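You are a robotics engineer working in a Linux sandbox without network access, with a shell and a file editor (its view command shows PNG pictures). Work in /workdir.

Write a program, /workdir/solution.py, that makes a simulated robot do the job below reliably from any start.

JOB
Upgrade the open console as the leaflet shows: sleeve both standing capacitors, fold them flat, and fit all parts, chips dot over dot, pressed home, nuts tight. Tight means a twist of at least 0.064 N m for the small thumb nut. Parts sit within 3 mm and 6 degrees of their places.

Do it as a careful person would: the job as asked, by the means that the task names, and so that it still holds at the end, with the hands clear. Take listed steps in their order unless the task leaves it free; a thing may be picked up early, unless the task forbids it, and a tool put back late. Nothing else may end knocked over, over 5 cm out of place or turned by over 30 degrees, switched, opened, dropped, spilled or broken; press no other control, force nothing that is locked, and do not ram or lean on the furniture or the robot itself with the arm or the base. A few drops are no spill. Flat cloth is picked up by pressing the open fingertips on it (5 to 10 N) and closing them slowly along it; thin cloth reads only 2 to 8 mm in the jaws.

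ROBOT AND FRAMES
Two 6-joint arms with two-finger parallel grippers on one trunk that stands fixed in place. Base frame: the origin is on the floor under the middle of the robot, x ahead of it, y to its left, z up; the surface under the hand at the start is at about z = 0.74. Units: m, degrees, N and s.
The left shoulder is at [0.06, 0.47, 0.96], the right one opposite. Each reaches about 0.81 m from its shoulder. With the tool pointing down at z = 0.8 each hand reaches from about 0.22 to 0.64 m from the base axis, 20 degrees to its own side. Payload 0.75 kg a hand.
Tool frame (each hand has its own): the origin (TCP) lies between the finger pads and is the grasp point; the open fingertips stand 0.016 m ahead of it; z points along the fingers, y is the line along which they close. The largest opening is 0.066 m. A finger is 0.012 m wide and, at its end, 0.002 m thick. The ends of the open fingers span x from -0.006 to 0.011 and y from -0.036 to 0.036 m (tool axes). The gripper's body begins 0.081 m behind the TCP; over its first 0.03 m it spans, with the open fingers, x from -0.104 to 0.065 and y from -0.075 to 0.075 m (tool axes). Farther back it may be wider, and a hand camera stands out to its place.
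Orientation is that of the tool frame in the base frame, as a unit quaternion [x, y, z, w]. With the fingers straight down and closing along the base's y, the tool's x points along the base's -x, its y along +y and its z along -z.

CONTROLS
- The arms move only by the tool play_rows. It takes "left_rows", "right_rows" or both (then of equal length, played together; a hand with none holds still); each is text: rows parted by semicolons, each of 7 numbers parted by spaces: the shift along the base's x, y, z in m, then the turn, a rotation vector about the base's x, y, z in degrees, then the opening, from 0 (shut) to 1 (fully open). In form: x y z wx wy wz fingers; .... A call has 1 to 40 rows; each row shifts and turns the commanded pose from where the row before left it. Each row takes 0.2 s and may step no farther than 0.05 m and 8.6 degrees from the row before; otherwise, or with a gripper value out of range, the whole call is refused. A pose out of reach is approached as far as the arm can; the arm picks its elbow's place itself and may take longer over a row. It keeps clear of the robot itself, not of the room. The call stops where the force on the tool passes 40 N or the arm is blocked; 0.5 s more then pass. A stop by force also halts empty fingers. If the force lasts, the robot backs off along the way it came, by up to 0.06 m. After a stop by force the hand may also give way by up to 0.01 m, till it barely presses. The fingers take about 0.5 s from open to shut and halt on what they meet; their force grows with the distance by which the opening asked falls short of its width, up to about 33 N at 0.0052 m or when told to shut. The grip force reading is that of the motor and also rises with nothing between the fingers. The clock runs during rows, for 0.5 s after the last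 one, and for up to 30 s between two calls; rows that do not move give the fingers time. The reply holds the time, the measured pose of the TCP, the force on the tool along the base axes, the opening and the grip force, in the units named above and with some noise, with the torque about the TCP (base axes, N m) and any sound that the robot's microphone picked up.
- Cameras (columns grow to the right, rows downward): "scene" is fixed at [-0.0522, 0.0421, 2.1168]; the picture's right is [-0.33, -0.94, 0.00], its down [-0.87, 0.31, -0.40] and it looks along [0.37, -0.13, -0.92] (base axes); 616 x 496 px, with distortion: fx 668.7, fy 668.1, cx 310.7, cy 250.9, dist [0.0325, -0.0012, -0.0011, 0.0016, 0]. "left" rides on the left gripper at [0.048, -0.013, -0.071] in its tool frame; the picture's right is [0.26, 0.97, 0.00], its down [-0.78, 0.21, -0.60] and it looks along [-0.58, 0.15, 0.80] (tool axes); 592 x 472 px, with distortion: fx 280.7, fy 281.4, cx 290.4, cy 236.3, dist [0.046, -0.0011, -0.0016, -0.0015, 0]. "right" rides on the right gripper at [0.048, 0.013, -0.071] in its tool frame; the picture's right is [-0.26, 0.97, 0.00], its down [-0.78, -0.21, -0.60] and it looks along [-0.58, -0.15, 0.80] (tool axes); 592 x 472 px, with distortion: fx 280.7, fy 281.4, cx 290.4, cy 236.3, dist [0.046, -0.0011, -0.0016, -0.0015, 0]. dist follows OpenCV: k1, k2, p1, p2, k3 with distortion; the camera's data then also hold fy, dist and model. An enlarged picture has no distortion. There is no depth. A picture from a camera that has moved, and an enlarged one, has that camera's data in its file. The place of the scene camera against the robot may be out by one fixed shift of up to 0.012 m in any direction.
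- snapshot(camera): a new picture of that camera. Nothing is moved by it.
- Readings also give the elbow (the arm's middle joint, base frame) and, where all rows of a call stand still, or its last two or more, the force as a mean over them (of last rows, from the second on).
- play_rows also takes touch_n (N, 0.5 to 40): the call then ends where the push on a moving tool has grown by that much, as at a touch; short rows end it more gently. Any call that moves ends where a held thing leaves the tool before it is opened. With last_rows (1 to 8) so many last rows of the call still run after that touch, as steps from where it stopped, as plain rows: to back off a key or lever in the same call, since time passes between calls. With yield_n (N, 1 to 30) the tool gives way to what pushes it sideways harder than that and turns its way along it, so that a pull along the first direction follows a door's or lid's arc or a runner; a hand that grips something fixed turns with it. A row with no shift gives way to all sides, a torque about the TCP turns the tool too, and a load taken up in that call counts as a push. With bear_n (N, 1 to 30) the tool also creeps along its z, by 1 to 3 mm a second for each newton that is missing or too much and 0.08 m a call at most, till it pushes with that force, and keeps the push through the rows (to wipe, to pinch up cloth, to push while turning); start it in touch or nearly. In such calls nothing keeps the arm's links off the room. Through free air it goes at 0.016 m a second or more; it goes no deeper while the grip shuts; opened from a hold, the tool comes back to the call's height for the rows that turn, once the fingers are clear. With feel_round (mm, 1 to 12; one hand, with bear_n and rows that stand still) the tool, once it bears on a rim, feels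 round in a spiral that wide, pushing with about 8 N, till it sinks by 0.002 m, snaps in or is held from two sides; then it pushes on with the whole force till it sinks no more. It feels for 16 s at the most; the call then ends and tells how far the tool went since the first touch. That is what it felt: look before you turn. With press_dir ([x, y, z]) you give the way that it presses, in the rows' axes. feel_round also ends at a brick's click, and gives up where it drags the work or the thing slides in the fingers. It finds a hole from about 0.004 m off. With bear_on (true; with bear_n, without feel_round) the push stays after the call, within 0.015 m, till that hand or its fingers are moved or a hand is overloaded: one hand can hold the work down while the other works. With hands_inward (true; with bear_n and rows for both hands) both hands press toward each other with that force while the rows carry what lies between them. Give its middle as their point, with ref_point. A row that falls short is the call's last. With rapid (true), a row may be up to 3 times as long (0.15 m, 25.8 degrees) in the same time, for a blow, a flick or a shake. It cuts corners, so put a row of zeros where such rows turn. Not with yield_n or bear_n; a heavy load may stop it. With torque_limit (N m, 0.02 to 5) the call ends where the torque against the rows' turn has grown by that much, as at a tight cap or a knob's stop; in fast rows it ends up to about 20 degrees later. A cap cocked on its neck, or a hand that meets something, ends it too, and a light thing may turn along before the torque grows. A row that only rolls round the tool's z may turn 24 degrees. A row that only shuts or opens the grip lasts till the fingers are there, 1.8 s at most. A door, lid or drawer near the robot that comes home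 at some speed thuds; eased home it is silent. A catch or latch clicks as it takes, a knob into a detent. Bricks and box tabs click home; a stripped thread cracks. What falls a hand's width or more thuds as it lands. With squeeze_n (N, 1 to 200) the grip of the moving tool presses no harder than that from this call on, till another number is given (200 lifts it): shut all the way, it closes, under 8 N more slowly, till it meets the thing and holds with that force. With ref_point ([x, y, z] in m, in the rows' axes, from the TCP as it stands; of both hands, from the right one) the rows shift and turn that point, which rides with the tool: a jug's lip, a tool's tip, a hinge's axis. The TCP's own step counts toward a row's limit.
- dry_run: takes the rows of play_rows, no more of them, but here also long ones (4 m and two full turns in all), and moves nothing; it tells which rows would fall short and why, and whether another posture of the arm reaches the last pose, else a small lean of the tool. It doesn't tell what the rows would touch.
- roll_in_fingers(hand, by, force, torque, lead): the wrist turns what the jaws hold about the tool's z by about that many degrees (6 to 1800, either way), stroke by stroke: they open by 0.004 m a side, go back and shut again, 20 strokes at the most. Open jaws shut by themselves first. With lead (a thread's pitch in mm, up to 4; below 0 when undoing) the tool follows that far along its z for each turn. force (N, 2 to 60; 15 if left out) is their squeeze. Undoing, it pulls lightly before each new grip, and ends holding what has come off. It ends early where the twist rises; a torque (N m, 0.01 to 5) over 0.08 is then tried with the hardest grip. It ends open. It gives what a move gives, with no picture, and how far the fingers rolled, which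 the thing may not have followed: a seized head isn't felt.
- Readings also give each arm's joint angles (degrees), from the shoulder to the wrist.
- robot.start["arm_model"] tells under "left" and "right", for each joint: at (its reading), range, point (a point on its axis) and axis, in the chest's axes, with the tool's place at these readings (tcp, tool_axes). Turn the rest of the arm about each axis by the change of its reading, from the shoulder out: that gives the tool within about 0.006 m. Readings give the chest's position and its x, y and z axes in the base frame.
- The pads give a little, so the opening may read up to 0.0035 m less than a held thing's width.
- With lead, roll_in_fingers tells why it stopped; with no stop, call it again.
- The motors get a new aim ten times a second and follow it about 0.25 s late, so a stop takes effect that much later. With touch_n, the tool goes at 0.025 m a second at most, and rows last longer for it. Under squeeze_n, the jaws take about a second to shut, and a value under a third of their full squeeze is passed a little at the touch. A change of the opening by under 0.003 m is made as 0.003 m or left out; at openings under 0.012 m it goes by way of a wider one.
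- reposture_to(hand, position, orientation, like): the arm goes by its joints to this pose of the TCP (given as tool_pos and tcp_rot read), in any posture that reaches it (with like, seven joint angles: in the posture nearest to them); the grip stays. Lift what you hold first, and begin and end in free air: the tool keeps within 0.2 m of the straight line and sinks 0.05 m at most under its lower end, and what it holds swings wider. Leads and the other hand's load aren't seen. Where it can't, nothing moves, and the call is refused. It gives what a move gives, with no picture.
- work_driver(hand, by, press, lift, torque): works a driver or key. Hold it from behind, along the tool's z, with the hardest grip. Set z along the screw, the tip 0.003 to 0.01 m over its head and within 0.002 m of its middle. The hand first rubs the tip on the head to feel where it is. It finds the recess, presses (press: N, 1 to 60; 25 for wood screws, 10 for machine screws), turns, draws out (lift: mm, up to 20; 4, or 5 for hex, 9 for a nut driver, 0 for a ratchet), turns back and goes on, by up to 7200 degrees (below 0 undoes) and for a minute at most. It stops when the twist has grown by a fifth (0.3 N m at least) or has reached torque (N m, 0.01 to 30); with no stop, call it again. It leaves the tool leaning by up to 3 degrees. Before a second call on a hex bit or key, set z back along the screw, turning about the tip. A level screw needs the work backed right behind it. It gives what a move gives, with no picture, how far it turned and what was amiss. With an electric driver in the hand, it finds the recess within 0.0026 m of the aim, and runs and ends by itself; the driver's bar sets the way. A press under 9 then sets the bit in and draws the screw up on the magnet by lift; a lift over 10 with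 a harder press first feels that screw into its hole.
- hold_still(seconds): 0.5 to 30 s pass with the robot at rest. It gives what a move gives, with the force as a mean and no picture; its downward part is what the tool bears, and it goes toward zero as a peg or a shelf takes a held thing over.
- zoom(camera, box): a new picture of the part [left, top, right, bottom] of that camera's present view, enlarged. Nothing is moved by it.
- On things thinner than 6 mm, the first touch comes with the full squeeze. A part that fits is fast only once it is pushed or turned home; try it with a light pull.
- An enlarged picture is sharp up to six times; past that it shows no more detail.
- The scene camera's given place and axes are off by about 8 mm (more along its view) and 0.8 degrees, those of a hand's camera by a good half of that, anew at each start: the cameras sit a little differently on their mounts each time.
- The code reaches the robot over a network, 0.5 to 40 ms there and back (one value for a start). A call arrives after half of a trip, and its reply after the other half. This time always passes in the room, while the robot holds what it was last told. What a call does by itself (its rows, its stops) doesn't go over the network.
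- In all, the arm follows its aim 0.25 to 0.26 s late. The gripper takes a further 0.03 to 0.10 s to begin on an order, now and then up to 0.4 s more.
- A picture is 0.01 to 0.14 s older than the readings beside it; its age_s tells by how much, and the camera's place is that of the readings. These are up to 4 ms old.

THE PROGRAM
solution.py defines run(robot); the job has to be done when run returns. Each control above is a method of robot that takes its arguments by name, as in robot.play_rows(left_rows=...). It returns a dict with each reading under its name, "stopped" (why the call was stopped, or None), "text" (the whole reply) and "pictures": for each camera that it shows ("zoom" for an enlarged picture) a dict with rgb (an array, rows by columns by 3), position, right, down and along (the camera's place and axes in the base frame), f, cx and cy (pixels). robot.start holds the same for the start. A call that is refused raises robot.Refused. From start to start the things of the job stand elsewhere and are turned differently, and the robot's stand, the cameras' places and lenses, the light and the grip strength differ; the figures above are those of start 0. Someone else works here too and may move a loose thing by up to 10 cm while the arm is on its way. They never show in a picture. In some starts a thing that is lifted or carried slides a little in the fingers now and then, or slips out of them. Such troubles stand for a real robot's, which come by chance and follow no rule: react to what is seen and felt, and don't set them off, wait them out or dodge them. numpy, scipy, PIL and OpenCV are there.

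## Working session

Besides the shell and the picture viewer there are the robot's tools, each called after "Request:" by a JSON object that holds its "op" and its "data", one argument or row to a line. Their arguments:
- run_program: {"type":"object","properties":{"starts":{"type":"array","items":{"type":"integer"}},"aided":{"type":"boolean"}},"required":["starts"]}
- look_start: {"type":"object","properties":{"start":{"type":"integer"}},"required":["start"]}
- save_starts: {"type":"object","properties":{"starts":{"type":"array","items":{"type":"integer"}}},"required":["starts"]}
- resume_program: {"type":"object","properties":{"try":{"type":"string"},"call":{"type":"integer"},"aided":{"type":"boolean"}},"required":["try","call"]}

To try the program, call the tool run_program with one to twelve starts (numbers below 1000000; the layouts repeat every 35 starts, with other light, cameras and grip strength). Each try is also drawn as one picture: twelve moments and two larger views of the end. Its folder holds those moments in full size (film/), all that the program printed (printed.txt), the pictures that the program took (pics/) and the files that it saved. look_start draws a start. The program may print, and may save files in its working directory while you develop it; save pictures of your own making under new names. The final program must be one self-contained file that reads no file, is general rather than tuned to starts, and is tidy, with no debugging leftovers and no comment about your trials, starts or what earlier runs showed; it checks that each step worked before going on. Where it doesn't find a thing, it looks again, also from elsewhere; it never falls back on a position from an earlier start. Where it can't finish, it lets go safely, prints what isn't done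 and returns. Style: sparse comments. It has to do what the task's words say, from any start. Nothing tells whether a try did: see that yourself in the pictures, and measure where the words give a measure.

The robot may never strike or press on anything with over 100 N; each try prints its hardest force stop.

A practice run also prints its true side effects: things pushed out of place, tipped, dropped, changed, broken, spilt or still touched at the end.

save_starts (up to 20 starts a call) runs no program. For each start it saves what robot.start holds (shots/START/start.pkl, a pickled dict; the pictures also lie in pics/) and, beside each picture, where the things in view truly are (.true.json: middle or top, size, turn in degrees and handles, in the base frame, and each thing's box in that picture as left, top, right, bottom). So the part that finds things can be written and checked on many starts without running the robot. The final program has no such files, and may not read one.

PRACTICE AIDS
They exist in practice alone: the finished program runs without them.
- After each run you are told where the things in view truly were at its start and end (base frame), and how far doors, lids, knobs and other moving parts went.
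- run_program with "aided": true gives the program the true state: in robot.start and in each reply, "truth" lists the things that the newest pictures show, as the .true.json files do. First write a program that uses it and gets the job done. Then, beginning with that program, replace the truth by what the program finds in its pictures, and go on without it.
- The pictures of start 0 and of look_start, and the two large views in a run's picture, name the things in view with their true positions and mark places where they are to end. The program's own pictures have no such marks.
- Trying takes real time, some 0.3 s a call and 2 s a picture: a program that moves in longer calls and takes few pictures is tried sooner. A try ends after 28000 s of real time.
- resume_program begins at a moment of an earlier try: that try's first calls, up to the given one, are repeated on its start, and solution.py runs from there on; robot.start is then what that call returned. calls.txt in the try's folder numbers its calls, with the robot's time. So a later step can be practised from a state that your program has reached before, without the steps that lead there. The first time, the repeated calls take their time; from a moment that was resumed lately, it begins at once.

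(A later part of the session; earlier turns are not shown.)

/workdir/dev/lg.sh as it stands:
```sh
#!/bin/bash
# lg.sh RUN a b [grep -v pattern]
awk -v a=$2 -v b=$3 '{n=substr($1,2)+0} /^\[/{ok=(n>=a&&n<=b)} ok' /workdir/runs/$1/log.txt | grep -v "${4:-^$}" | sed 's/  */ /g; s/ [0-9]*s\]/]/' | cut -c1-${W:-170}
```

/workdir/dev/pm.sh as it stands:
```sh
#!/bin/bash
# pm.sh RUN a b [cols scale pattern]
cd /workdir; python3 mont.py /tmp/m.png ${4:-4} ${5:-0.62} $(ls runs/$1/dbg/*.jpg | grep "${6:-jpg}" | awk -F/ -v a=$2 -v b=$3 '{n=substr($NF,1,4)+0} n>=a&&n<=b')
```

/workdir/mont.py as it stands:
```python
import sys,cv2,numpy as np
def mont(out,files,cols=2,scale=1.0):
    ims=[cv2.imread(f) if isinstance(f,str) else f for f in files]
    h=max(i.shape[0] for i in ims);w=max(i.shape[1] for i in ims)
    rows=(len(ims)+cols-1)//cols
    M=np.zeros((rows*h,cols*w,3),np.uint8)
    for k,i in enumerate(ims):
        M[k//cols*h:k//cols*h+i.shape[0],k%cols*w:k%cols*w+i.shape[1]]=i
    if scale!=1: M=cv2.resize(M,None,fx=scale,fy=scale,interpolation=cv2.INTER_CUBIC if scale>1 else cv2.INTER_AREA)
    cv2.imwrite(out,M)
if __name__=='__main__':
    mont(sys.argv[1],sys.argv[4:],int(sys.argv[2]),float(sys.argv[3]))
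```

View /tmp/m.png

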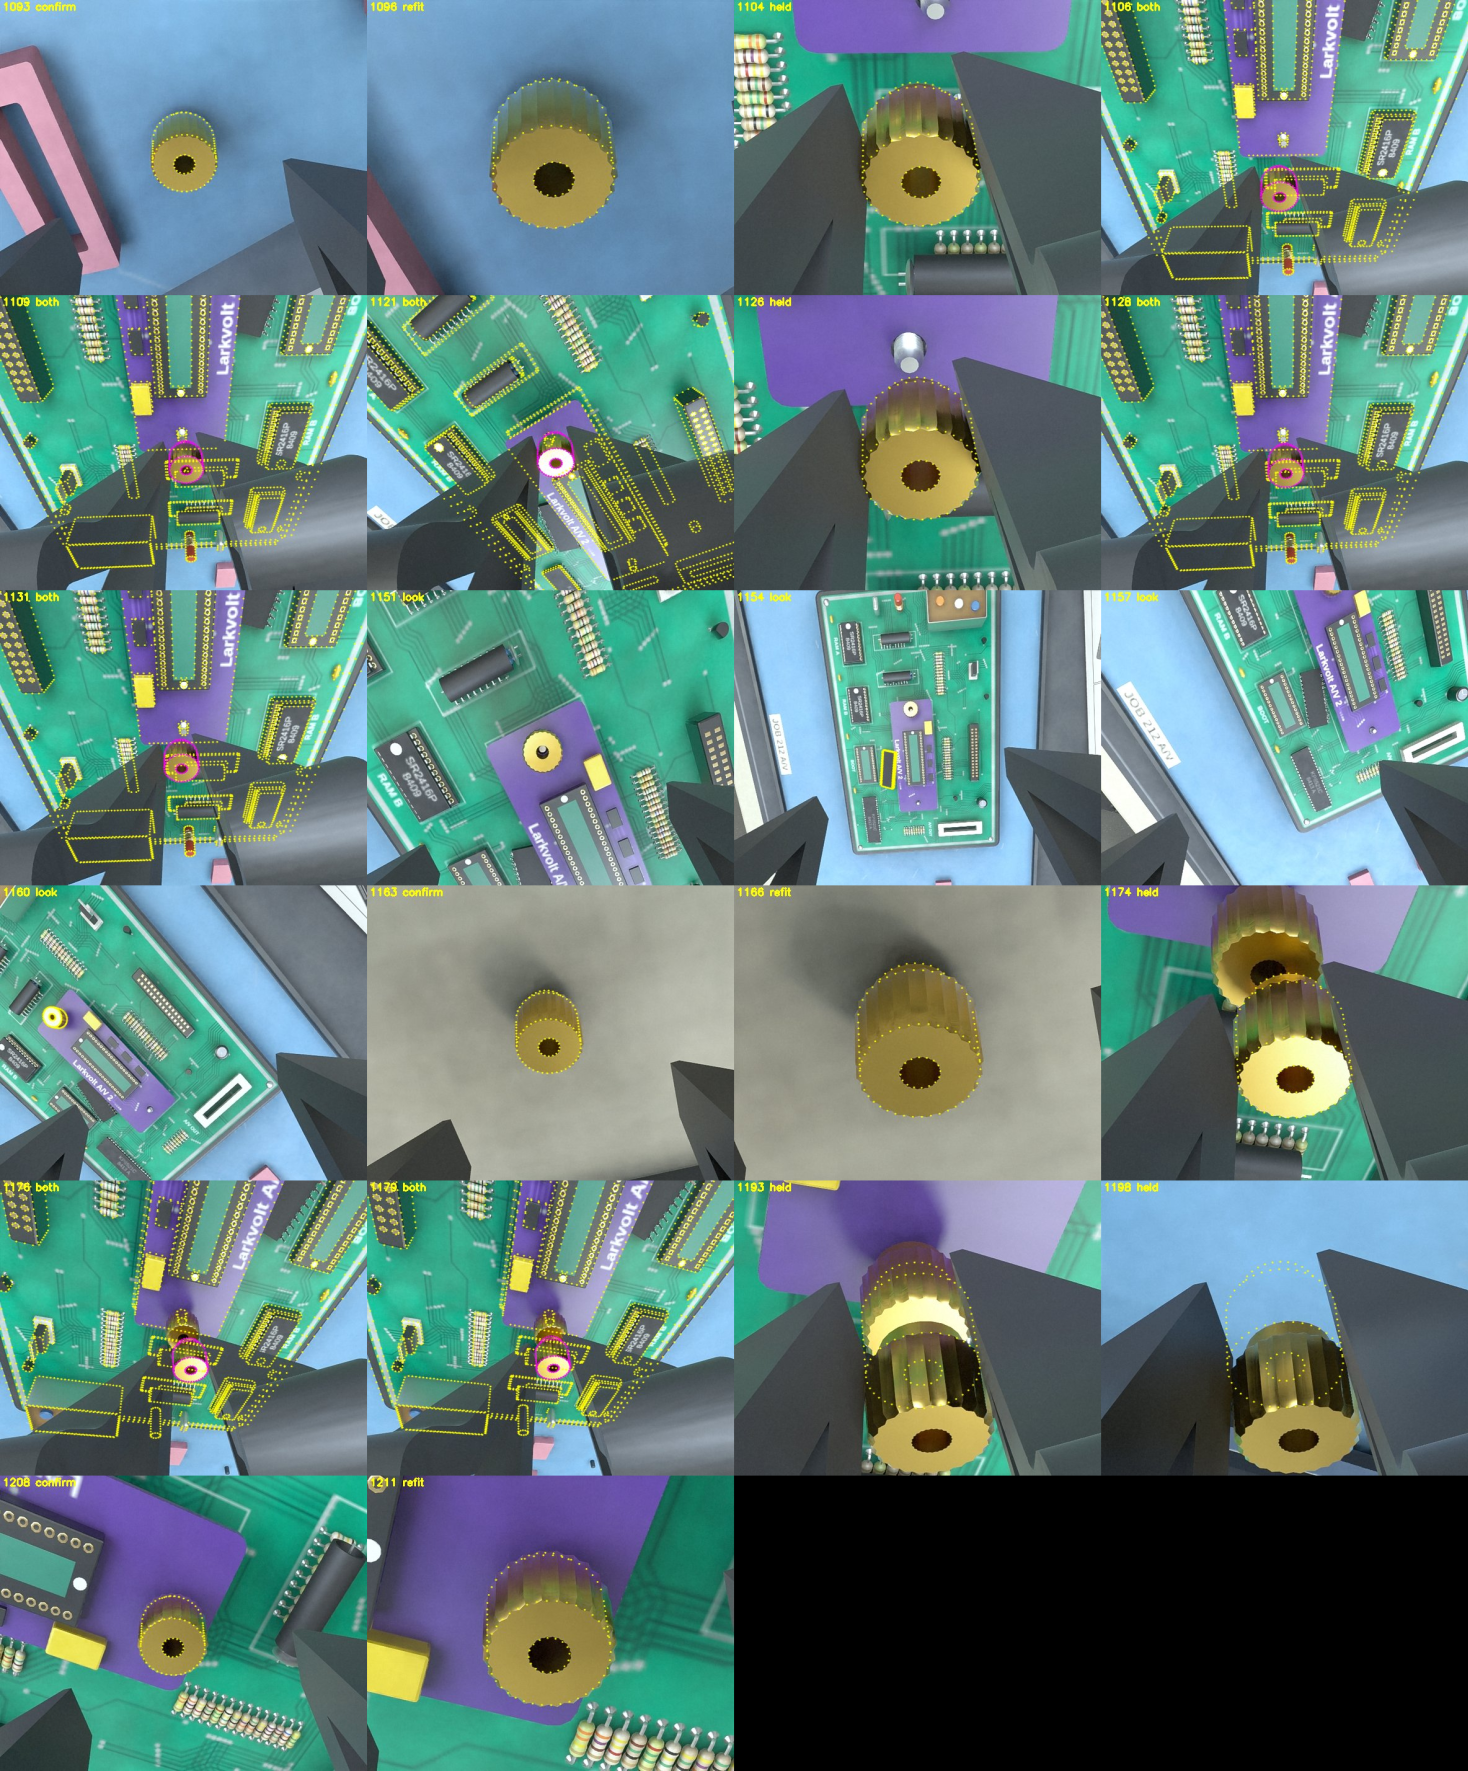

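```bash
cd /workdir; cat dev/tr.py; python3 dev/tr.py 012_start13 1109 1146
```

```text
from dv import *
import re
run,a,b=sys.argv[1],int(sys.argv[2]),int(sys.argv[3])
for n,name,kw,r in replies(run):
    if a<=n<=b and name!='zoom':
        h='left' if ('left_rows' in kw or kw.get('hand')=='left') else 'right' if ('right_rows' in kw or kw.get('hand')=='right') else h
        rows=np.array([[float(x) for x in s.split()] for s in kw.get(h+'_rows','0 0 0 0 0 0 -1').split(';')])
        print(n,name[:4],h[0],len(rows),rows[:,:3].sum(0)*1000,round(rows[-1,6]*66,1),'->',apply(toolof(r,h),[3.4,0,16]),'gap',round(r[h+'_finger_gap']*1000,1),r[h+'_gripper_force'],r[h+'_force'],r['stopped'] or '',re.findall(r'^heard: (.*)',r['text'],re.M) or '')
1110 play r 2 [-0.64 -2.5  -6.85] 0.0 -> [468.86 -36.36 795.98] gap 12.9 15.5 [-5.2, -4.6, 1.3]  
1111 play r 2 [ 1.26  0.18 -1.7 ] 0.0 -> [469.84 -35.46 795.37] gap 12.9 16.2 [3.7, 3.2, 2.8]  
1112 play r 2 [ 0.74 -0.28  0.09] 0.0 -> [469.75 -35.6  794.88] gap 12.9 16.3 [-0.4, -0.1, 3.8]  
1113 play r 2 [ 0.79 -0.2   0.11] 0.0 -> [470.19 -36.1  791.58] gap 12.9 15.8 [6.3, 7.0, 2.6]  
1114 play r 2 [ 0.59  0.05 -0.44] 0.0 -> [470.19 -36.1  791.58] gap 12.9 16.1 [4.1, 5.7, 6.3]  
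1115 play r 2 [ 0.03  0.02 -2.  ] 0.0 -> [470.27 -36.08 791.47] gap 12.9 15.6 [5.7, 6.5, 8.6]  
1116 play r 2 [ 2.33  2.52 15.29] 0.0 -> [471.36 -36.04 796.08] gap 12.9 16.0 [-11.6, -10.9, -1.8]  
1117 play r 12 [0.92 0.18 2.63] 0.0 -> [472.92 -29.52 796.39] gap 12.9 16.0 [5.4, 5.5, -1.0]  
1118 play r 2 [1.18 0.01 1.41] 0.0 -> [473.77 -28.98 798.3 ] gap 12.9 15.6 [-11.1, -9.0, -2.4]  
1119 play r 2 [ 3.01  2.54 21.69] 0.0 -> [475.76 -28.58 806.9 ] gap 12.9 15.1 [7.8, 7.9, -3.5]  
1120 hold r 1 [0. 0. 0.] -66.0 -> [475.97 -28.53 807.32] gap 12.9 15.7 [1.6, 2.6, -3.2]  
1122 play r 2 [ -0.23  -1.91 -10.66] 0.0 -> [476.61 -28.34 807.52] gap 12.9 16.2 [3.6, 3.9, 0.0]  
1123 play r 3 [ 2.19  1.75 27.12] 0.0 -> [477.12 -28.66 819.01] gap 12.9 16.0 [-0.8, -0.4, -5.8]  
1124 play r 34 [-11.36  -4.47 -38.76] 0.0 -> [469.42 -37.22 806.56] gap 12.9 15.5 [-11.5, -10.5, 1.3]  
1125 hold r 1 [0. 0. 0.] -66.0 -> [469.62 -36.92 805.56] gap 12.9 15.7 [-14.6, -13.8, 0.6]  
1127 hold r 1 [0. 0. 0.] -66.0 -> [469.82 -36.82 805.66] gap 12.9 15.5 [-12.2, -11.8, 0.5]  
1129 play r 2 [ 1.16  4.3  -1.73] 0.0 -> [471.46 -34.61 802.96] gap 12.9 16.2 [-13.3, -13.4, 0.9]  
1130 hold r 1 [0. 0. 0.] -66.0 -> [471.39 -34.23 802.86] gap 12.9 15.8 [-5.3, -5.1, 2.1]  
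1132 play r 2 [-2.85 -2.44 -8.07] 0.0 -> [469.93 -35.61 796.56] gap 12.9 15.5 [-9.9, -8.9, 0.4]  
1133 play r 2 [-0.06 -0.07 -1.89] 0.0 -> [469.48 -35.61 795.97] gap 12.9 16.2 [-3.1, -3.0, 1.8]  
1134 play r 2 [ 0.15 -0.09 -2.2 ] 0.0 -> [469.78 -35.71 794.27] gap 12.9 16.0 [3.8, 3.3, 3.1]  
1135 play r 2 [ 0.03 -0.03 -1.98] 0.0 -> [469.68 -36.01 792.67] gap 12.9 16.0 [3.7, 2.6, 3.8]  
1136 play r 2 [ 0.04  0.15 -1.96] 0.0 -> [469.78 -36.01 792.57] gap 12.9 16.4 [-1.1, -2.4, 7.7]  
1137 play r 2 [ 0.03  0.03 -2.  ] 0.0 -> [470.   -35.89 790.86] gap 12.9 15.6 [9.2, 6.8, 10.3]  
1138 play r 2 [ 0.03  0.03 -2.  ] 0.0 -> [470.04 -35.78 790.56] gap 12.9 15.9 [7.9, 6.5, 10.7]  
1139 play r 2 [ 3.81  2.06 19.8 ] 0.0 -> [468.73 -36.87 790.67] gap 12.9 15.9 [-3.4, -2.4, -2.1]  
1140 play r 12 [-1.11 -0.91 -2.  ] 0.0 -> [469.86 -29.07 792.12] gap 12.9 16.2 [5.4, 6.0, -1.0]  
1141 play r 2 [0.69 1.22 2.39] 0.0 -> [469.31 -29.45 792.59] gap 12.9 16.0 [-18.8, -16.7, -7.3]  
1142 play r 2 [ 1.71  1.88 20.15] 0.0 -> [474.16 -27.36 807.26] gap 0.8 0.1 [-13.1, -12.3, -0.9] stopped in row 2 (right hand): the held thing left the tool; the commanded pose is now the measured one 
1143 play r 2 [0. 0. 0.] 4.8 -> [474.16 -27.36 807.16] gap 5.3 0.0 [3.7, 3.5, 0.9]  
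1144 play r 4 [ 0.47  0.47 50.58] 4.8 -> [472.74 -28.63 836.24] gap 5.3 0.1 [-0.8, -1.8, -5.2]  
1145 repo r 1 [0. 0. 0.] -66.0 -> [472.74 -28.93 834.24] gap 5.3 0.0 [14.1, 12.6, 0.7]  
1146 play r 5 [-15.07 -36.84  95.81] 66.0 -> [460.34 -62.25 924.23] gap 65.7 0.0 [14.5, 13.9, 2.2]  
```

```bash
cd /workdir; cat dev/dv.py dev/spy.py; grep -h "left thumb\|seen at" runs/012_start*/log.txt | grep -A1 "left thumb" | sed 's/  */ /g'
```

```text
import sys; sys.path[:0]=['/workdir/src','/workdir/dev','/workdir']
from b_shape import *
import pickle
from mont import mont
def load(run): return pickle.load(open(f'/workdir/runs/{run}/rec.pkl','rb'))
def camera_of(p):
    u,_,v=np.linalg.svd(np.array([p['right'],p['down'],p['along']]).T)
    return pose(u@v,np.array(p['position'])*1000)
def truthB(tr):
    t=[t for t in tr if t['name']=='open console'][0]
    return pose(rot(EZ,t['yaw']*DEG),[t['centre'][0]*1000,t['centre'][1]*1000,745])
def draw(view,shape,M,label=None,im=None,col=(0,255,255),scale=1):
    if im is None:
        im=np.ascontiguousarray(view.rgb[...,::-1]).copy()
        if scale!=1: im=cv2.resize(im,None,fx=scale,fy=scale,interpolation=cv2.INTER_CUBIC)
    L=inv(view.camera)@M
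    P=shape.edges(inv(L)[:3,3])[0]
    for u in view.pixel(apply(L,P)):
        if np.abs(u).max()<3000: cv2.circle(im,tuple((((u+.5)*scale-.5)*16).astype(int)),12,col,-1,cv2.LINE_AA,4)
    if label is not None: cv2.putText(im,str(label),(4,16),0,0.55,(0,255,255),2)
    return im
from scipy.spatial.transform import Rotation as Ro
def toolof(r,h): return pose(Ro.from_quat(r[h+'_tcp_rot']).as_matrix(),np.array(r[h+'_tool_pos'])*1000)
np.set_printoptions(precision=2,suppress=True,linewidth=170)
def stream(path):
    out=[];f=open(path,'rb')
    while True:
        try: out.append(pickle.load(f))
        except EOFError: return out
def replies(run): return stream(f'/workdir/runs/{run}/replies.pkl')
def views(run): return stream(f'/workdir/runs/{run}/views.pkl')
import glob,functools,os
@functools.lru_cache(None)
def picfiles(run):
    calls=[int(l.split()[0]) for l in open(f'/workdir/runs/{run}/calls.txt') if l.split()[-1]=='zoom']
    files=sorted(glob.glob(f'/workdir/runs/{run}/pics/*_zoom.png'),key=lambda f:int(os.path.basename(f).split('_')[0]))
    return dict(zip(calls,files))
def view_of(run,d):
    from c_hand import block_fingers
    rgb=cv2.imread(picfiles(run)[d['n']])[...,::-1]
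    v=View(dict(rgb=np.ascontiguousarray(rgb),f=d['f'],cx=d['cx'],cy=d['cy']),d['cam']);block_fingers(v,d['mount'],d['gap']);v.n=d['n'];return v
import pickle,time,os,numpy as np,cv2
class Spy:
    """counts calls, gathers truth, logs replies"""
    def __init__(s,robot):
        s._r=robot;s.start=robot.start;s.Refused=robot.Refused;s.n=0;s.truth=[];s.t=0
        s.f=open('replies.pkl','wb');s._keep('start',{},robot.start)
    def _keep(s,name,kw,r):
        for t in r.get('truth') or []:
            s.truth=[o for o in s.truth if o['name']!=t['name'] or (np.linalg.norm(np.subtract(o['centre'],t['centre']))>0.008 and any(k in t['name'] for k in('sleeve','spacer','nut','static','capac')))]+[t]
        s.t=r.get('t',s.t)
        d={k:v for k,v in r.items() if k!='pictures'};d['pictures']={c:{k:v for k,v in p.items() if k!='rgb'} for c,p in (r.get('pictures') or {}).items()}
        pickle.dump((s.n,name,kw,d),s.f);s.f.flush()
    def __getattr__(s,name):
        def call(**kw):
            s.n+=1
            r=getattr(s._r,name)(**kw);s._keep(name,kw,r);return r
        return call
S=None
def start(robot):
    global S,F,V
    S=Spy(robot);F=open('log.txt','w');V=open('views.pkl','wb');np.set_printoptions(precision=2,suppress=True,linewidth=200);return S
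def log(*a):
    if S is None: print(*a);return
    print(f'[{S.n} {S.t:.0f}s]',*[round(float(x),2) if isinstance(x,(float,np.floating)) else x for x in a],file=F,flush=True)
def keep(view,arm,**kw):
    if S is None: return
    view.n=S.n
    pickle.dump(dict(n=S.n,side=arm.side,cam=view.camera,mount=arm.mount,gap=arm.gap,f=view.f,cx=view.middle[0],cy=view.middle[1],**kw),V);V.flush()
def state(tag,**kw):
    if S is not None: pickle.dump(dict(n=S.n,tag=tag,**kw),V);V.flush()
def show(view,tag,*items):
    if S is None: return
    from a_base import inv,apply
    im=np.ascontiguousarray((255*(view.rgb[...,::-1]/255.)**.75).astype(np.uint8))
    for (shape,M),col in zip(items,[(0,255,255),(255,0,255),(0,0,255)]+[(255,255,0)]*50):
        L=inv(view.camera)@M
        for u in view.pixel(apply(L,shape.edges(inv(L)[:3,3])[0])):
            if np.abs(u).max()<3000: cv2.circle(im,tuple((u*16).astype(int)),14,col,-1,cv2.LINE_AA,4)
    cv2.putText(im,f'{getattr(view,"n",S.n)} {tag}',(4,16),0,0.55,(0,255,255),2)
    os.makedirs('dbg',exist_ok=True);cv2.imwrite(f'dbg/{getattr(view,"n",S.n):04d}_{tag.split()[0]}.jpg',im,[1,85])
def crash():
    import traceback;log('CRASH',traceback.format_exc())
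def cpu():
    import resource;return f'cpu {time.process_time():.0f} s, {resource.getrusage(0).ru_maxrss//1024} MB'
[777 1177s] left thumb nut 4.82
[783 1184s] seen at [0.35 0.09 3.93]
[907 1386s] left thumb nut 4.47
[913 1392s] seen at [1.01 0.03 5.09]
--
[1115 1803s] left thumb nut 5.27
[1121 1810s] seen at [-1.36 6.46 19.48]
[1138 1832s] left thumb nut 3.7
[1188 1915s] left thumb nut 8.29
[1322 2100s] left thumb nut 0.17
[1328 2108s] seen at [0.86 6.85 9.7 ]
[1348 2133s] left thumb nut 0.02
[1354 2141s] seen at [5.7 8.13 8.76]
[1374 2166s] left thumb nut 2.08
[1380 2174s] seen at [2.88 1.37 3.68]
[1545 2448s] left thumb nut 4.41
[1737 2774s] seen at [-0.52 0.48 0.43]
--
[724 1166s] left thumb nut 3.88
[730 1173s] seen at [ 0.06 -1.11 1.66]
[849 1357s] left thumb nut 4.0
[855 1364s] seen at [ 0.2 -0.04 3.03]
--
[1258 2136s] left thumb nut 4.78
[1264 2143s] seen at [ 0.93 -1.2 1.31]
[1385 2334s] left thumb nut 5.31
[1391 2341s] seen at [-0.53 0.18 4.7 ]
```

```bash
cd /workdir; dev/lg.sh 012_start13 614 660 'descend'; echo; dev/lg.sh 012_start5 600 665 'descend'; dev/pm.sh 012_start5 603 660 4 0.62; cp /tmp/m.png /tmp/m2.png;  dev/pm.sh 012_start13 614 660 4 0.62
```

```text
[614] study boot chip [ 315.18 -174.27 745. ]
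[614] TROUBLE no way to hold the boot chip
[614] TROUBLE no way to hold the boot chip
[614] TROUBLE no way to hold the boot chip
[614] TROUBLE no way to hold the boot chip
[614] TROUBLE no way to hold the boot chip
[614] TROUBLE no way to hold the boot chip
[614] TROUBLE no way to hold the boot chip
[614] TROUBLE no way to hold the boot chip
[614] TROUBLE no way to hold the boot chip
[614] TROUBLE no way to hold the boot chip
[614] TROUBLE no way to hold the boot chip
[614] TROUBLE no way to hold the boot chip
[614] TROUBLE no way to hold the boot chip
[614] TROUBLE no way to hold the boot chip
[614] TROUBLE no way to hold the boot chip
[614] STEP 2 boot chip False
[614] plan memory chip left final 0.83 0.21 0.2 0.42 tip [-0.12 0. 5.68] z [ 0.26 0. -0.97] y [0. 1. 0.]
[618] confirm memory chip 0.74 [ 0.77 0.22 -0.84 0.16 0.01 -0.02] own 693.82 1.28 [('boot chip', 235), ('memory chip', 232), ('memory chip', 698), ('memory chip', 441), (
[621] refit memory chip 0.77 [ 0.1 0.35 -0.7 -0.38 -0.67 0.03]
[624] at grasp 2.5 [-1.95 1.79 -2.02]
[625] gripped 15.6 15.6 13.1
[629] held 0.79 147.15 [-0.32 0.41 -0.56 0.88 -0.07 -0.07] 15.6
[631] held 0.82 114.87 [-0.27 0.25 -0.53 0.3 0.06 0.62] 15.6
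[631] console 0.58 465.79 [ 0.23 -0.35 -0.23 -0.14 0.03 -0.22]
[634] held 0.81 116.33 [-0.34 0.27 -0.49 0.25 -0.18 0.61] 15.6
[634] console 0.56 461.04 [-0.24 0.35 -0.1 -0.2 -0.07 0.05]
[637] feel 4.5 [-0.21 -0.11 5.32] 1.72 2.5
[638] feel 2.5 [ 0.23 -0.55 4.43] 2.83 4.5
[639] feel 0.5 [-0.08 0.14 1.89] 0.0 6.1
[640] feel -1.5 [-0.08 0.06 1.81] 1.92 8.5
[641] feel -3.5 [ 0.13 -0.27 1.93] 4.04 9.3
[641] left memory chip 1.93
[644] press 10 [-0.98 0.45 0.01] [-7.2 8.2 10.4] []
[645] press 18 [-1.14 0.44 0.08] [ 3.7 -6.5 19.4] []
[646] press 24 [-1.16 0.5 0.03] [ 12.5 -16.9 24.8] []
[652] console 0.55 757.66 [ 0.09 0.03 -0.3 -0.14 -0.15 -0.06]
[652] in place memory chip 0.36 [-1.96 4.22 1.48] 1.19
[655] console 0.55 548.15 [ 0.45 -0.8 0.17 -0.26 -0.15 0.16]
[655] in place memory chip 0.36 [ 1.05 -0.49 0.21] 0.09
[658] console 0.62 615.28 [-0.15 0.33 -0.65 -0.37 -0.07 0.11]
[658] in place memory chip 0.38 [ 0.29 -1.43 1.25] 0.88

[603] study boot chip [347.55 94.17 745. ] boot chip [347.63 93.77 748.72] up 1.00 worth 727 like 1.06 True;
[603] plan boot chip right final 1.1 0.47 0.3 0.33 tip [0. 0.17 5.68] z [ 0. 0.26 -0.97] y [-1. -0. -0.]
[607] confirm boot chip 0.74 [ 0.33 0.98 0.21 -0.72 -0.03 -0.37] own 662.35 1.12 [('boot chip', 247), ('boot chip', 659)] False
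[610] refit boot chip 0.71 [ 0.11 -0.05 -0.02 -1.27 -0.12 0.09]
[613] at grasp 4.28 [0.03 0.38 0.55]
[614] gripped 36.7 37.16 13.0
[618] held 0.66 150.16 [-0.14 -0.05 -0.27 -0.15 0.31 0.11] 36.7
[620] held 0.67 148.31 [-0.23 -0.08 -0.08 -0.08 0.21 -0.03] 36.7
[620] console 0.72 888.0 [-0.06 0.48 -0.85 -0.18 -0.17 -0.02]
[623] slid 0.65 0.73 [-3.84 0.11 6.49 -0.32 -4.95 -0.12]
[623] held 0.73 162.86 [ 0. -0. 0. 0. 0. 0.] 36.7
[623] console 0.69 869.45 [ 0.1 -0.3 0.14 -0.25 -0.12 -0. ]
[626] feel 4.5 [ 0.14 -0.1 5.07] 1.81 3.4
[627] feel 2.5 [0.51 0.26 3.58] 2.32 2.8
[628] feel 0.5 [ 0.11 -0.12 0.87] 0.0 3.1
[629] feel -1.5 [ 0.12 -0.34 -2.15] 0.0 3.0
[630] feel -3.5 [ 0.23 -0.07 -2.8 ] 1.35 6.9
[631] feel -5.5 [ 0.31 -0.07 -2.87] 3.28 9.0
[632] feel -7.5 [ 1.31 0.55 -2.85] 5.31 9.1
[632] left boot chip -2.85
[635] press 10 [ 0.09 -0.43 -0.14] [-3.9 -5.4 11.4] []
[636] press 18 [-1.46 -0.52 -4.22] [ 6.1 8.7 13.9] []
[637] press 24 [-1.59 -0.55 -4.49] [ 4.9 6.3 19.7] []
[643] console 0.74 842.83 [ 0.17 0.02 -0.28 -0.21 -0.1 0.06]
[643] in place boot chip 0.69 [-5.67 -0.07 0.55] 2.62
[646] console 0.72 461.26 [ 0.01 -0.39 -0.01 0.08 0.11 -0.02]
[646] in place boot chip 0.4 [1.84 0.07 0.66] 1.16
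[649] console 0.7 748.28 [-0.34 -0.09 0.06 -0.1 0.08 0.01]
[649] in place boot chip 0.66 [-5.77 0.85 -0.28] 2.13
[652] study boot chip [418.17 -77.8 765. ]
[652] look round boot chip [418.17 -77.8 770.19]
[661] study boot chip [ 285.4 -168.3 745. ] graphics chip [ 276.76 -173.36 743.72] up 1.00 worth 363 like 0.44 True;
[664] study boot chip [ 356.62 -414.23 745. ] boot chip [ 391.65 -409.21 758.83] up -0.00 worth 70 like 0.36 False;
```

View /tmp/m2.png

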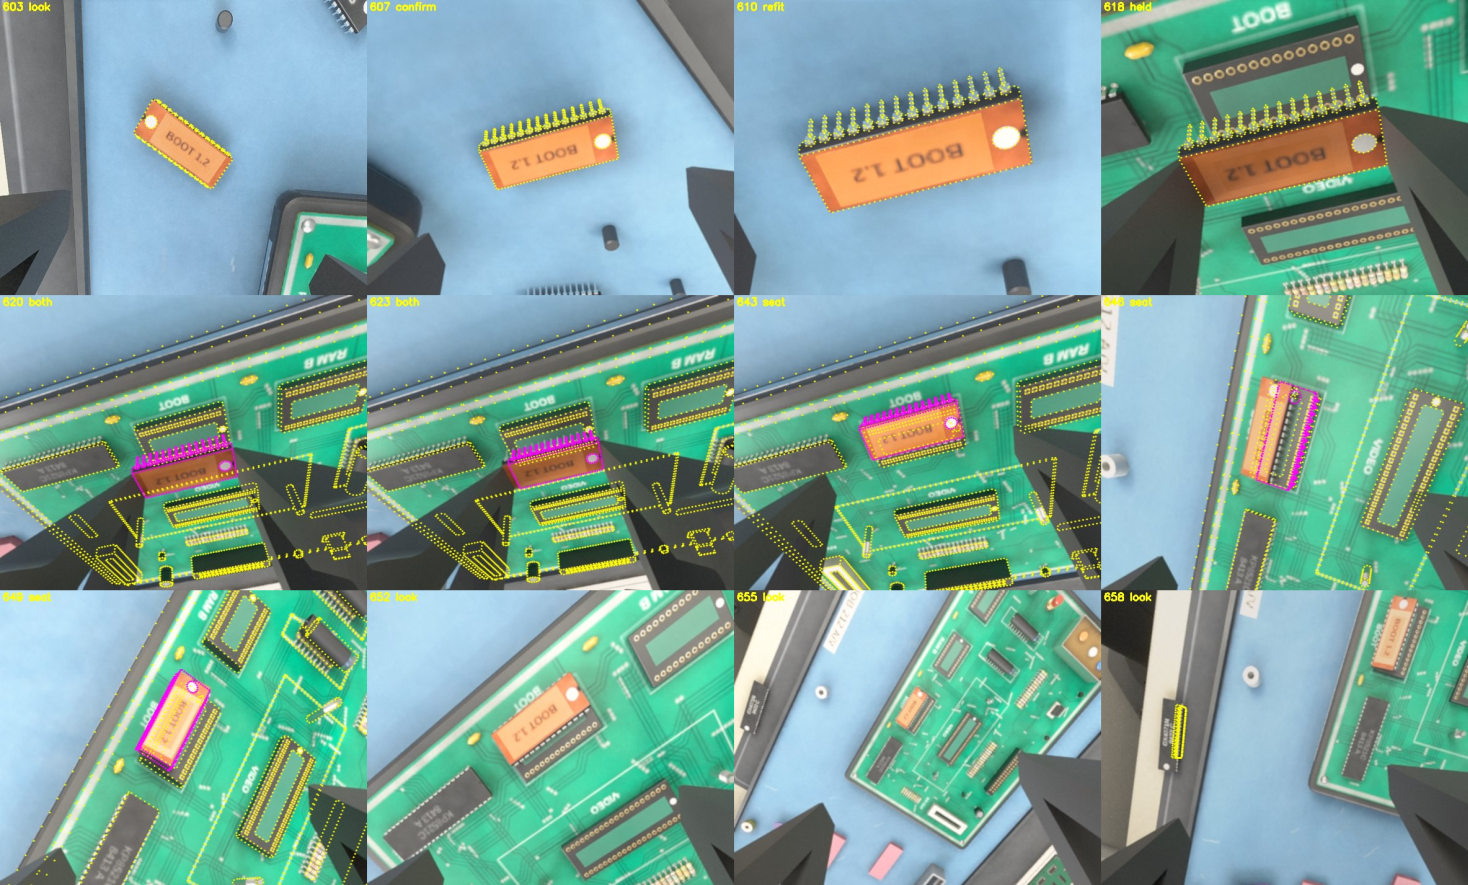

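```bash
cd /workdir; for r in 012_start0 012_start2 012_start5 012_start13; do echo == $r; grep -E "\] (slid|plan)" runs/$r/log.txt | grep -B1 "slid" | grep -v "^--" | sed 's/  */ /g; s/ [0-9]*s\]/]/; s/\(final\|stage\).*//' ; done; grep -l "left the tool" runs/*/log.txt runs/*/printed.txt 2>/dev/null | head
```

```text
== 012_start0
[296] plan sleeve right 
[335] slid 0.36 0.66 [-1.28 0.25 -3.26 0.12 -9.47 -0.01]
[606] plan spacer right 
[622] slid 0.77 0.85 [-0.09 -0.05 -2.3 -0. 0.94 0. ]
[751] plan thumb nut right 
[765] slid 0.42 0.52 [ 0.5 0.18 -2.64 0.03 2.32 -0.23]
== 012_start2
[294] plan sleeve left 
[311] slid 0.79 0.93 [ 0.11 0.11 -1.81 -0.1 5.3 0.27]
[391] plan boot chip left 
[405] slid 0.35 0.73 [-1.58 0.26 -3.63 0.24 0.5 -0.03]
[576] plan spacer right 
[590] slid 0.67 0.75 [-1.1 0.07 -2.49 -0.09 -0.57 0.09]
[699] plan thumb nut right 
[730] slid 0.4 0.64 [ -3.74 -0.44 0.59 -0.15 -26.97 0.96]
== 012_start5
[603] plan boot chip right 
[623] slid 0.65 0.73 [-3.84 0.11 6.49 -0.32 -4.95 -0.12]
[1233] plan thumb nut right 
[1264] slid 0.57 0.67 [ -3.35 -0.29 4.37 0.13 -12.99 0.75]
== 012_start13
[155] plan sleeve left 
[176] slid 0.8 0.97 [-0.79 0.14 -3.21 -0.07 0.39 0.03]
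[183] plan sleeve left 
[199] slid 0.73 0.91 [-3.93 0.06 1.41 0.19 -5.98 0.66]
[379] plan sleeve right 
[422] slid 0.61 0.77 [-1.17 0.07 -0.76 -0.1 -9.77 -0.25]
[816] plan memory chip left 
[830] slid 0.3 0.64 [-5.32 0.19 2.89 -0.6 -0.14 -0.17]
[1205] plan thumb nut right 
[1219] slid 0.15 0.56 [ 1.47 0.04 3.85 0.94 -0.68 -0.42]
[1293] plan thumb nut right 
[1309] slid 0.64 0.73 [ -4.68 -0.82 3.53 0.23 -16.41 1.6 ]
[1359] slid 0.35 0.55 [ 2.93 0.41 -4.16 0.18 -0.05 -0.67]
runs/010_start113/log.txt
runs/010_start223/log.txt
runs/011_start113/log.txt
runs/011_start114/log.txt
runs/011_start210/log.txt
runs/012_start13/log.txt
```

```bash
cd /workdir; sed -n 150,364p src/b_shape.py; cat src/c_hand.py
```

```text
                if c < 0.9:
                    n = max(1, int(length / self.step))
                    run = ((np.arange(n) + 0.5) / n - 0.5)[:, None] * length * axis + middle
                    for side in (-1, 1):
                        o = c * unit(to_eye) + side * np.sqrt(1 - c * c) * np.cross(axis, unit(to_eye))
                        parts.append((run + radius * o, np.tile(axis, (n, 1)), np.tile(o, (n, 1)),
                                      np.zeros(n, bool), np.full(n, k)))
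        P, along, out, crease, owner = (np.concatenate(c) for c in zip(*parts))
        use = np.arange(len(P)) if keep is None else np.flatnonzero(keep(P))
        use = use[~self.hides(eye, P[use])]
        crease, owner = crease[use], owner[use]
        return (P[use], along[use], out[use], np.where(crease, 0, self.tone[owner]),
                self.weight[owner] * np.where(crease, 0.35, 1), self.size[owner], owner)


class View:
    """A picture without distortion, with the camera's pose and a mask of what is in the way."""

    def __init__(self, picture, camera):
        self.rgb = np.asarray(picture['rgb'])
        self.f, self.middle = picture['f'], np.array([picture['cx'], picture['cy']])
        self.camera = camera
        self.blocked = np.zeros(self.rgb.shape[:2], np.uint8)
        self._soft = {}

    def soft(self, sigma):
        sigma = 2 ** (round(2 * np.log2(max(sigma, 0.7))) / 2)
        if sigma not in self._soft:
            self._soft[sigma] = cv2.GaussianBlur(self.rgb.astype(np.float32), (0, 0), sigma)
        return self._soft[sigma]

    def shrunk(self, share):
        rgb = cv2.resize(self.rgb, None, fx=share, fy=share, interpolation=cv2.INTER_AREA)
        cx, cy = (self.middle + 0.5) * share - 0.5
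        small = View({'rgb': rgb, 'f': self.f * share, 'cx': cx, 'cy': cy}, self.camera)
        small.blocked = cv2.resize(self.blocked, rgb.shape[1::-1], interpolation=cv2.INTER_NEAREST)
        return small

    def pixel(self, c):
        return c[..., :2] / np.maximum(c[..., 2:], 1.0) * self.f + self.middle

    def project(self, P):
        return self.pixel(apply(inv(self.camera), P))

    def rays(self, u):
        flat = (np.asarray(u, float) - self.middle) / self.f
        return np.concatenate([flat, np.ones_like(flat[..., :1])], -1) @ self.camera[:3, :3].T

    def on_level(self, u, z):
        d, eye = self.rays(u), self.camera[:3, 3]
        return eye + d * (z - eye[2]) / np.minimum(d[..., 2:], -0.05)

    def fill(self, canvas, M, points, value, corner=(0, 0)):
        """Paints the outline of a convex body onto a canvas that starts at the given pixel."""
        c = (apply(M, points) - self.camera[:3, 3]) @ self.camera[:3, :3]
        if c[:, 2].min() < 10:
            a, b = c[c[:, 2] >= 10][:, None], c[c[:, 2] < 10]
            c = np.r_[a[:, 0], (a + (b - a) * (a[..., 2:] - 10) / (a - b)[..., 2:]).reshape(-1, 3)]
        if len(c):
            u = np.round(8 * (self.pixel(c) - corner)).astype(np.int32)
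            cv2.fillConvexPoly(canvas, cv2.convexHull(u), value, cv2.LINE_8, 3)

    def free(self, u, border=3):
        h, w = self.blocked.shape
        x, y = u[..., 0], u[..., 1]
        inside = (x > border) & (x < w - 1 - border) & (y > border) & (y < h - 1 - border)
        return inside & (self.blocked[np.clip(y, 0, h - 1).astype(int), np.clip(x, 0, w - 1).astype(int)] == 0)


def sample(image, u):
    u = u.astype(np.float32)
    return cv2.remap(image, u[..., 0], u[..., 1], cv2.INTER_LINEAR, borderMode=cv2.BORDER_REPLICATE)


def project_edges(view, local, P, along, out):
    """Pixels of edge points and their outward normals in the picture; local is the shape's pose in the camera."""
    c = apply(local, P)
    u = view.pixel(c)
    t = unit(view.pixel(c + 0.1 * along @ local[:3, :3].T) - u)
    n = np.c_[t[:, 1], -t[:, 0]]
    n *= np.where(np.sum((view.pixel(c + 0.1 * out @ local[:3, :3].T) - u) * n, 1) < 0, -1, 1)[:, None]
    return c, u, n


def find_steps(view, u, n, tone, stride, reach=6):
    """Offsets along n, in pixels, and strengths of the three clearest steps in colour near each point."""
    d = np.arange(-reach - 2, reach + 3) * stride
    line = u[:, None] + d[None, :, None] * n[:, None]
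    aside = 1.3 * stride * np.c_[n[:, 1], -n[:, 0]][:, None]
    image = view.soft(0.7 * stride)
    v = (sample(image, line) + sample(image, line + aside) + sample(image, line - aside)) / 3
    g = v[:, :-2] - v[:, 2:]
    size = np.sqrt(np.mean(g * g, 2))
    mean = (v[:, :-2] + v[:, 2:]) / 2
    contrast = np.sqrt(np.mean((g / (0.7 * mean + 0.3 * mean.mean(2, keepdims=True) + 14)) ** 2, 2))[:, 1:-1]
    contrast *= np.where(g[:, 1:-1].sum(2) * tone[:, None] < 0, 0.2, 1)
    a, b, c = size[:, :-2], size[:, 1:-1], size[:, 2:]
    strength = np.where((b >= a) & (b > c), contrast ** 2 / (contrast ** 2 + 0.09 ** 2), 0)
    offset = d[2:-2] + stride * 0.5 * (a - c) / np.minimum(a - 2 * b + c, -1e-6)
    rank = np.argsort(-strength * (1 + contrast), 1)[:, :3]
    return np.take_along_axis(offset, rank, 1), np.take_along_axis(strength, rank, 1)


class Fit:
    def __init__(self, M, score=0.0, seen=0.0, info=None):
        self.pose, self.score, self.seen = M, score, seen
        self.info = np.zeros((6, 6)) if info is None else info


def stiffness(mm, degrees):
    """Information matrix of a pose that is known to so many mm and degrees."""
    return np.diag(1 / np.r_[np.broadcast_to(mm, 3), np.broadcast_to(degrees, 3) * DEG] ** 2)


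def fit_edges(shape, view, M, reach, prior=None, anchor=None, finest=1.0, screens=()):
    """Moves the pose M until the shape's edges lie on the picture's, searching within reach pixels at first.

    prior (in the shape's axes) holds the pose near anchor. screens are (shape, pose) that may hide it.
    """
    anchor = M if anchor is None else anchor
    prior = stiffness(30, 30) if prior is None else prior
    to_camera = inv(view.camera)
    strides = [max(reach / 6, finest)]
    while strides[-1] > finest:
        strides.append(max(strides[-1] / 1.8, finest))
    result = Fit(M)
    for stride in [strides[0]] + strides + [finest]:
        local = to_camera @ M
        P, along, out, tone, weight, size, owner = shape.edges(
            inv(local)[:3, 3], lambda P: view.free(view.pixel(apply(local, P))))
        c, u, n = project_edges(view, local, P, along, out)
        use = size * view.f / c[:, 2] > (2.5 * stride if stride > finest else 1.0)
        for other, place in screens:
            use &= ~other.hides(apply(inv(place), view.camera[:3, 3]), apply(inv(place) @ M, P), 0.5)
        if use.sum() < 8:
            return Fit(M)
        P, tone, weight, c, u, n, owner = (v[use] for v in (P, tone, weight, c, u, n, owner))
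        offset, strength = find_steps(view, u, n, tone, stride)
        pull = np.c_[n, -np.sum(n * c[:, :2], 1) / c[:, 2]] * view.f / c[:, 2:] @ local[:3, :3]
        J = np.c_[pull, np.cross(P, pull)]
        off_anchor, x = untwist(inv(anchor) @ M), np.zeros(6)
        for sigma in np.array([3.5, 2.5, 1.7, 1.2, 0.9]) * stride:
            w = strength * np.exp(-0.5 * ((offset - (J @ x)[:, None]) / sigma) ** 2)
            total = w.sum(1) + 1e-9
            trust = weight * total / (total + 0.15) / (3 * stride) ** 2
            info = J.T * trust @ J
            x = np.linalg.solve(info + prior, J.T @ (trust * np.sum(w * offset, 1) / total) - prior @ off_anchor)
        M = M @ twist(x)
        support = np.max(strength * np.exp(-0.5 * ((offset - (J @ x)[:, None]) / (1.2 * stride)) ** 2), 1)
        result = Fit(M, weight @ support / weight.sum(), weight.sum(), info)
    return result


class Matcher:
    """Slides outlines over a coarse map of a picture's steps in colour."""

    WAYS = 16

    def __init__(self, view, stride, pad=60):
        self.view, self.stride = view, max(stride, 1.0)
        h, w = view.blocked.shape
        grid = np.stack(np.meshgrid(np.arange(w / self.stride), np.arange(h / self.stride)), -1) * self.stride
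        image = sample(view.soft(0.6 * self.stride), grid)
        mean = cv2.blur(image, (3, 3))
        scale = 0.7 * mean + 0.3 * mean.mean(2, keepdims=True) + 14
        gx, gy = (cv2.Sobel(image, cv2.CV_32F, *d, ksize=3, scale=0.25) / scale for d in ((1, 0), (0, 1)))
        xx, xy, yy = np.mean(gx * gx, 2), np.mean(gx * gy, 2), np.mean(gy * gy, 2)
        free, total, (dx, dy) = view.free(grid), xx + yy + 1e-9, (gx.sum(2), gy.sum(2))
        self.pad, (h, w) = pad, free.shape
        self.maps = np.full((3, self.WAYS, h + 2 * pad, w + 2 * pad), 0.2, np.float32)
        inner = self.maps[..., pad:pad + h, pad:pad + w]
        for k in range(self.WAYS // 2):
            c, s = float(np.cos(2 * np.pi * k / self.WAYS)), float(np.sin(2 * np.pi * k / self.WAYS))
            square = c * c * xx + 2 * c * s * xy + s * s * yy
            step = np.where(free, square / (square + 0.1 ** 2) * np.square(square / total), 0.25)
            weak, falls = np.where(free, 0.2 * step, step), c * dx + s * dy < 0
            for tone, seen in enumerate((np.where(falls, weak, step), step, np.where(falls, step, weak))):
                inner[tone, k] = inner[2 - tone, k + self.WAYS // 2] = seen

    def way(self, n):
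        return np.round(np.arctan2(n[..., 1], n[..., 0]) / (2 * np.pi) * self.WAYS).astype(int) % self.WAYS

    def support(self, u, n, tone):
        at = np.clip(np.round(u / self.stride).astype(int) + self.pad, 0, np.array(self.maps.shape[:1:-1]) - 1)
        return self.maps[tone + 1, self.way(n), at[..., 1], at[..., 0]]

    def match(self, shape, M, radius, level=True):
        """The best place for the shape within radius of M, and its score; level keeps its height."""
        view = self.view
        local = inv(view.camera) @ M
        P, along, out, tone, weight, size, _ = shape.edges(inv(local)[:3, 3])
        c, u, n = project_edges(view, local, P, along, out)
        middle = apply(M, (shape.lo + shape.hi) / 2)
        depth = max(apply(inv(view.camera), middle)[2], 10)
        use = size * view.f / depth > 1.5 * self.stride
        r = int(np.clip(radius * view.f / depth / self.stride, 1, self.pad // 2 - 1))
        if use.sum() < 6:
            return 0.0, M
        h, w = self.maps.shape[2:]
        at = np.clip(np.round(u[use] / self.stride).astype(int) + self.pad, r, [w - 1 - r, h - 1 - r])
        first = (((tone[use] + 1) * self.WAYS + self.way(n[use])) * h + at[:, 1]) * w + at[:, 0]
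        dy, dx = np.mgrid[-r:r + 1, -r:r + 1].reshape(2, -1)
        score = weight[use] @ self.maps.ravel()[first[:, None] + dy * w + dx] / weight[use].sum()
        k = np.argmax(score * (1 - 0.1 * (dx * dx + dy * dy) / r ** 2))
        u = view.project(middle) + self.stride * np.array([dx[k], dy[k]])
        there = view.on_level(u, middle[2]) if level else view.camera[:3, 3] + depth * view.rays(u)
        return score[k], shift(there - middle) @ M


def track(shape, view, M, radius, prior, turns=(0,), screens=(), level=True, grain=0.8):
    """Finds a shape that lies within radius of M, turned about the vertical by about one of the given angles."""
    middle = apply(M, (shape.lo + shape.hi) / 2)
    matcher = Matcher(view, max(grain, radius / 25) * view.f / max(apply(inv(view.camera), middle)[2], 50))
    found = [matcher.match(shape, shift(middle) @ pose(rot(EZ, t * DEG)) @ shift(-middle) @ M, radius, level) for t in turns]
    return fit_edges(shape, view, max(found, key=lambda f: f[0])[1], 2.5 * matcher.stride, prior, screens=screens)
from b_shape import *


# ---------------------------------------------------------------- the fingers as their own camera sees them
# Points of the finger on the tool's +y side, with y counted from half the opening.

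TIP = 16.0
BLADE = np.array([[8.3, 0, 16], [-1.5, 0, 15.8], [8.3, 1.8, 16], [-1.5, 1.8, 15.8], [18.3, 23.8, -34], [18.3, 5, -34],
                  [-30.1, 7.9, -63], [-30.1, 30, -63]])
KNUCKLE = np.array([[18, 4.5, -34], [18, 24, -34], [23.5, 5.5, -40], [23.5, 30, -40], [28.5, 6.5, -48],
                    [28.5, 36, -48], [30.5, 7, -56], [30.5, 40, -56], [28.5, 8, -71], [28.5, 40, -71],
                    [-30.1, 7.9, -63], [-30.1, 40, -63]])


def both_fingers(points, gap):
    return [(points + [0, gap / 2, 0]) * [1, side, 1] for side in (-1, 1)]


class FingerOutline:
    def __init__(self, gap):
        lines = ((BLADE[1], np.array([-16.7, 4.16, -26]), -EX, 50), (BLADE[0], BLADE[1], EZ, 10),
                 (BLADE[2], BLADE[4], unit(EX + EY + EZ), 50))
        rows = np.concatenate([np.c_[a + np.linspace(0.05, 0.9, n)[:, None] * (b - a),
                                     np.tile(np.r_[unit(b - a), out], (n, 1))] for a, b, out, n in lines])
        rows[:, 1] += gap / 2
        self.rows = np.r_[rows, rows * np.tile([1, -1, 1], 3)]

    def edges(self, eye, keep=None):
        rows = self.rows if keep is None else self.rows[keep(self.rows[:, :3])]
        ones = np.ones(len(rows))
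        return rows[:, :3], rows[:, 3:6], rows[:, 6:], -ones, ones, 30 * ones, np.arange(len(rows))


def block_fingers(view, mount, gap):
    for points in both_fingers(BLADE, gap) + both_fingers(KNUCKLE, gap):
        c = apply(inv(mount), points)
        c[:, 2] = np.maximum(c[:, 2], 4)
        cv2.fillConvexPoly(view.blocked, cv2.convexHull(view.pixel(c).astype(np.int32)), 1)
    view.blocked = cv2.dilate(view.blocked, np.ones((3, 3), np.uint8), iterations=int(2 + view.f / 350))
```

```bash
cd /workdir; f(){ r=$1; shift; for n in "$@"; do ls runs/012_start$r/dbg/$(printf %04d $n)_*.jpg | head -1; done; }; for r in 0 2 13; do echo $r; done >/dev/null; dev/lg.sh 012_start0 305 336 'descend\|feel\|sway' | head -24; dev/lg.sh 012_start2 395 412 descend; python3 mont.py /tmp/m.png 4 0.62 $(f 0 335 622 765; f 2 311 405 590 730; f 5 1264; f 13 176 199 422 830 1219 1309 1359)
```

```text
[305] at grasp 1.81 [0.78 1.36 0.54]
[306] gripped 7.8 8.5 7.1
[310] held 0.96 45.0 [ 0.85 0.1 0.28 -0. 1.19 -0.02] 8.0
[312] held 0.96 40.0 [ 0.8 0.05 0.4 0.02 -0.05 -0.11] 8.0
[312] console 0.71 1396.79 [-0.01 0.07 -0.44 0.1 0.09 -0.01]
[315] held 0.93 41.0 [ 1.01 0.02 0.26 0.02 0.29 -0.07] 8.0
[315] console 0.7 1425.91 [-0.25 -0.19 -0.15 0.06 0.15 -0.01]
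[333] left sleeve -3.77
[335] slid 0.36 0.66 [-1.28 0.25 -3.26 0.12 -9.47 -0.01]
[335] held 0.66 45.2 [ 0. 0. -0. 0. 0. 0.] 8.3
[335] console 0.66 500.73 [-0.16 -0.14 -0.4 0.02 0.13 0.02]
[335] seen at [-1.36 -1.83 0.22]
[397] refit boot chip 0.71 [-0.36 -0.34 -0.44 -0.17 0.64 -0.07]
[400] at grasp 1.37 [ 0.5 -0.39 0.78]
[401] gripped 15.6 15.6 12.4
[405] slid 0.35 0.73 [-1.58 0.26 -3.63 0.24 0.5 -0.03]
[405] held 0.73 172.89 [0. 0. 0. 0. 0. 0.] 15.6
[412] plan boot chip right final 0.54 0.19 0.14 0.2 tip [0. 0. 4.8] z [ 0. 0. -1.] y [-0. -1. -0.]
```

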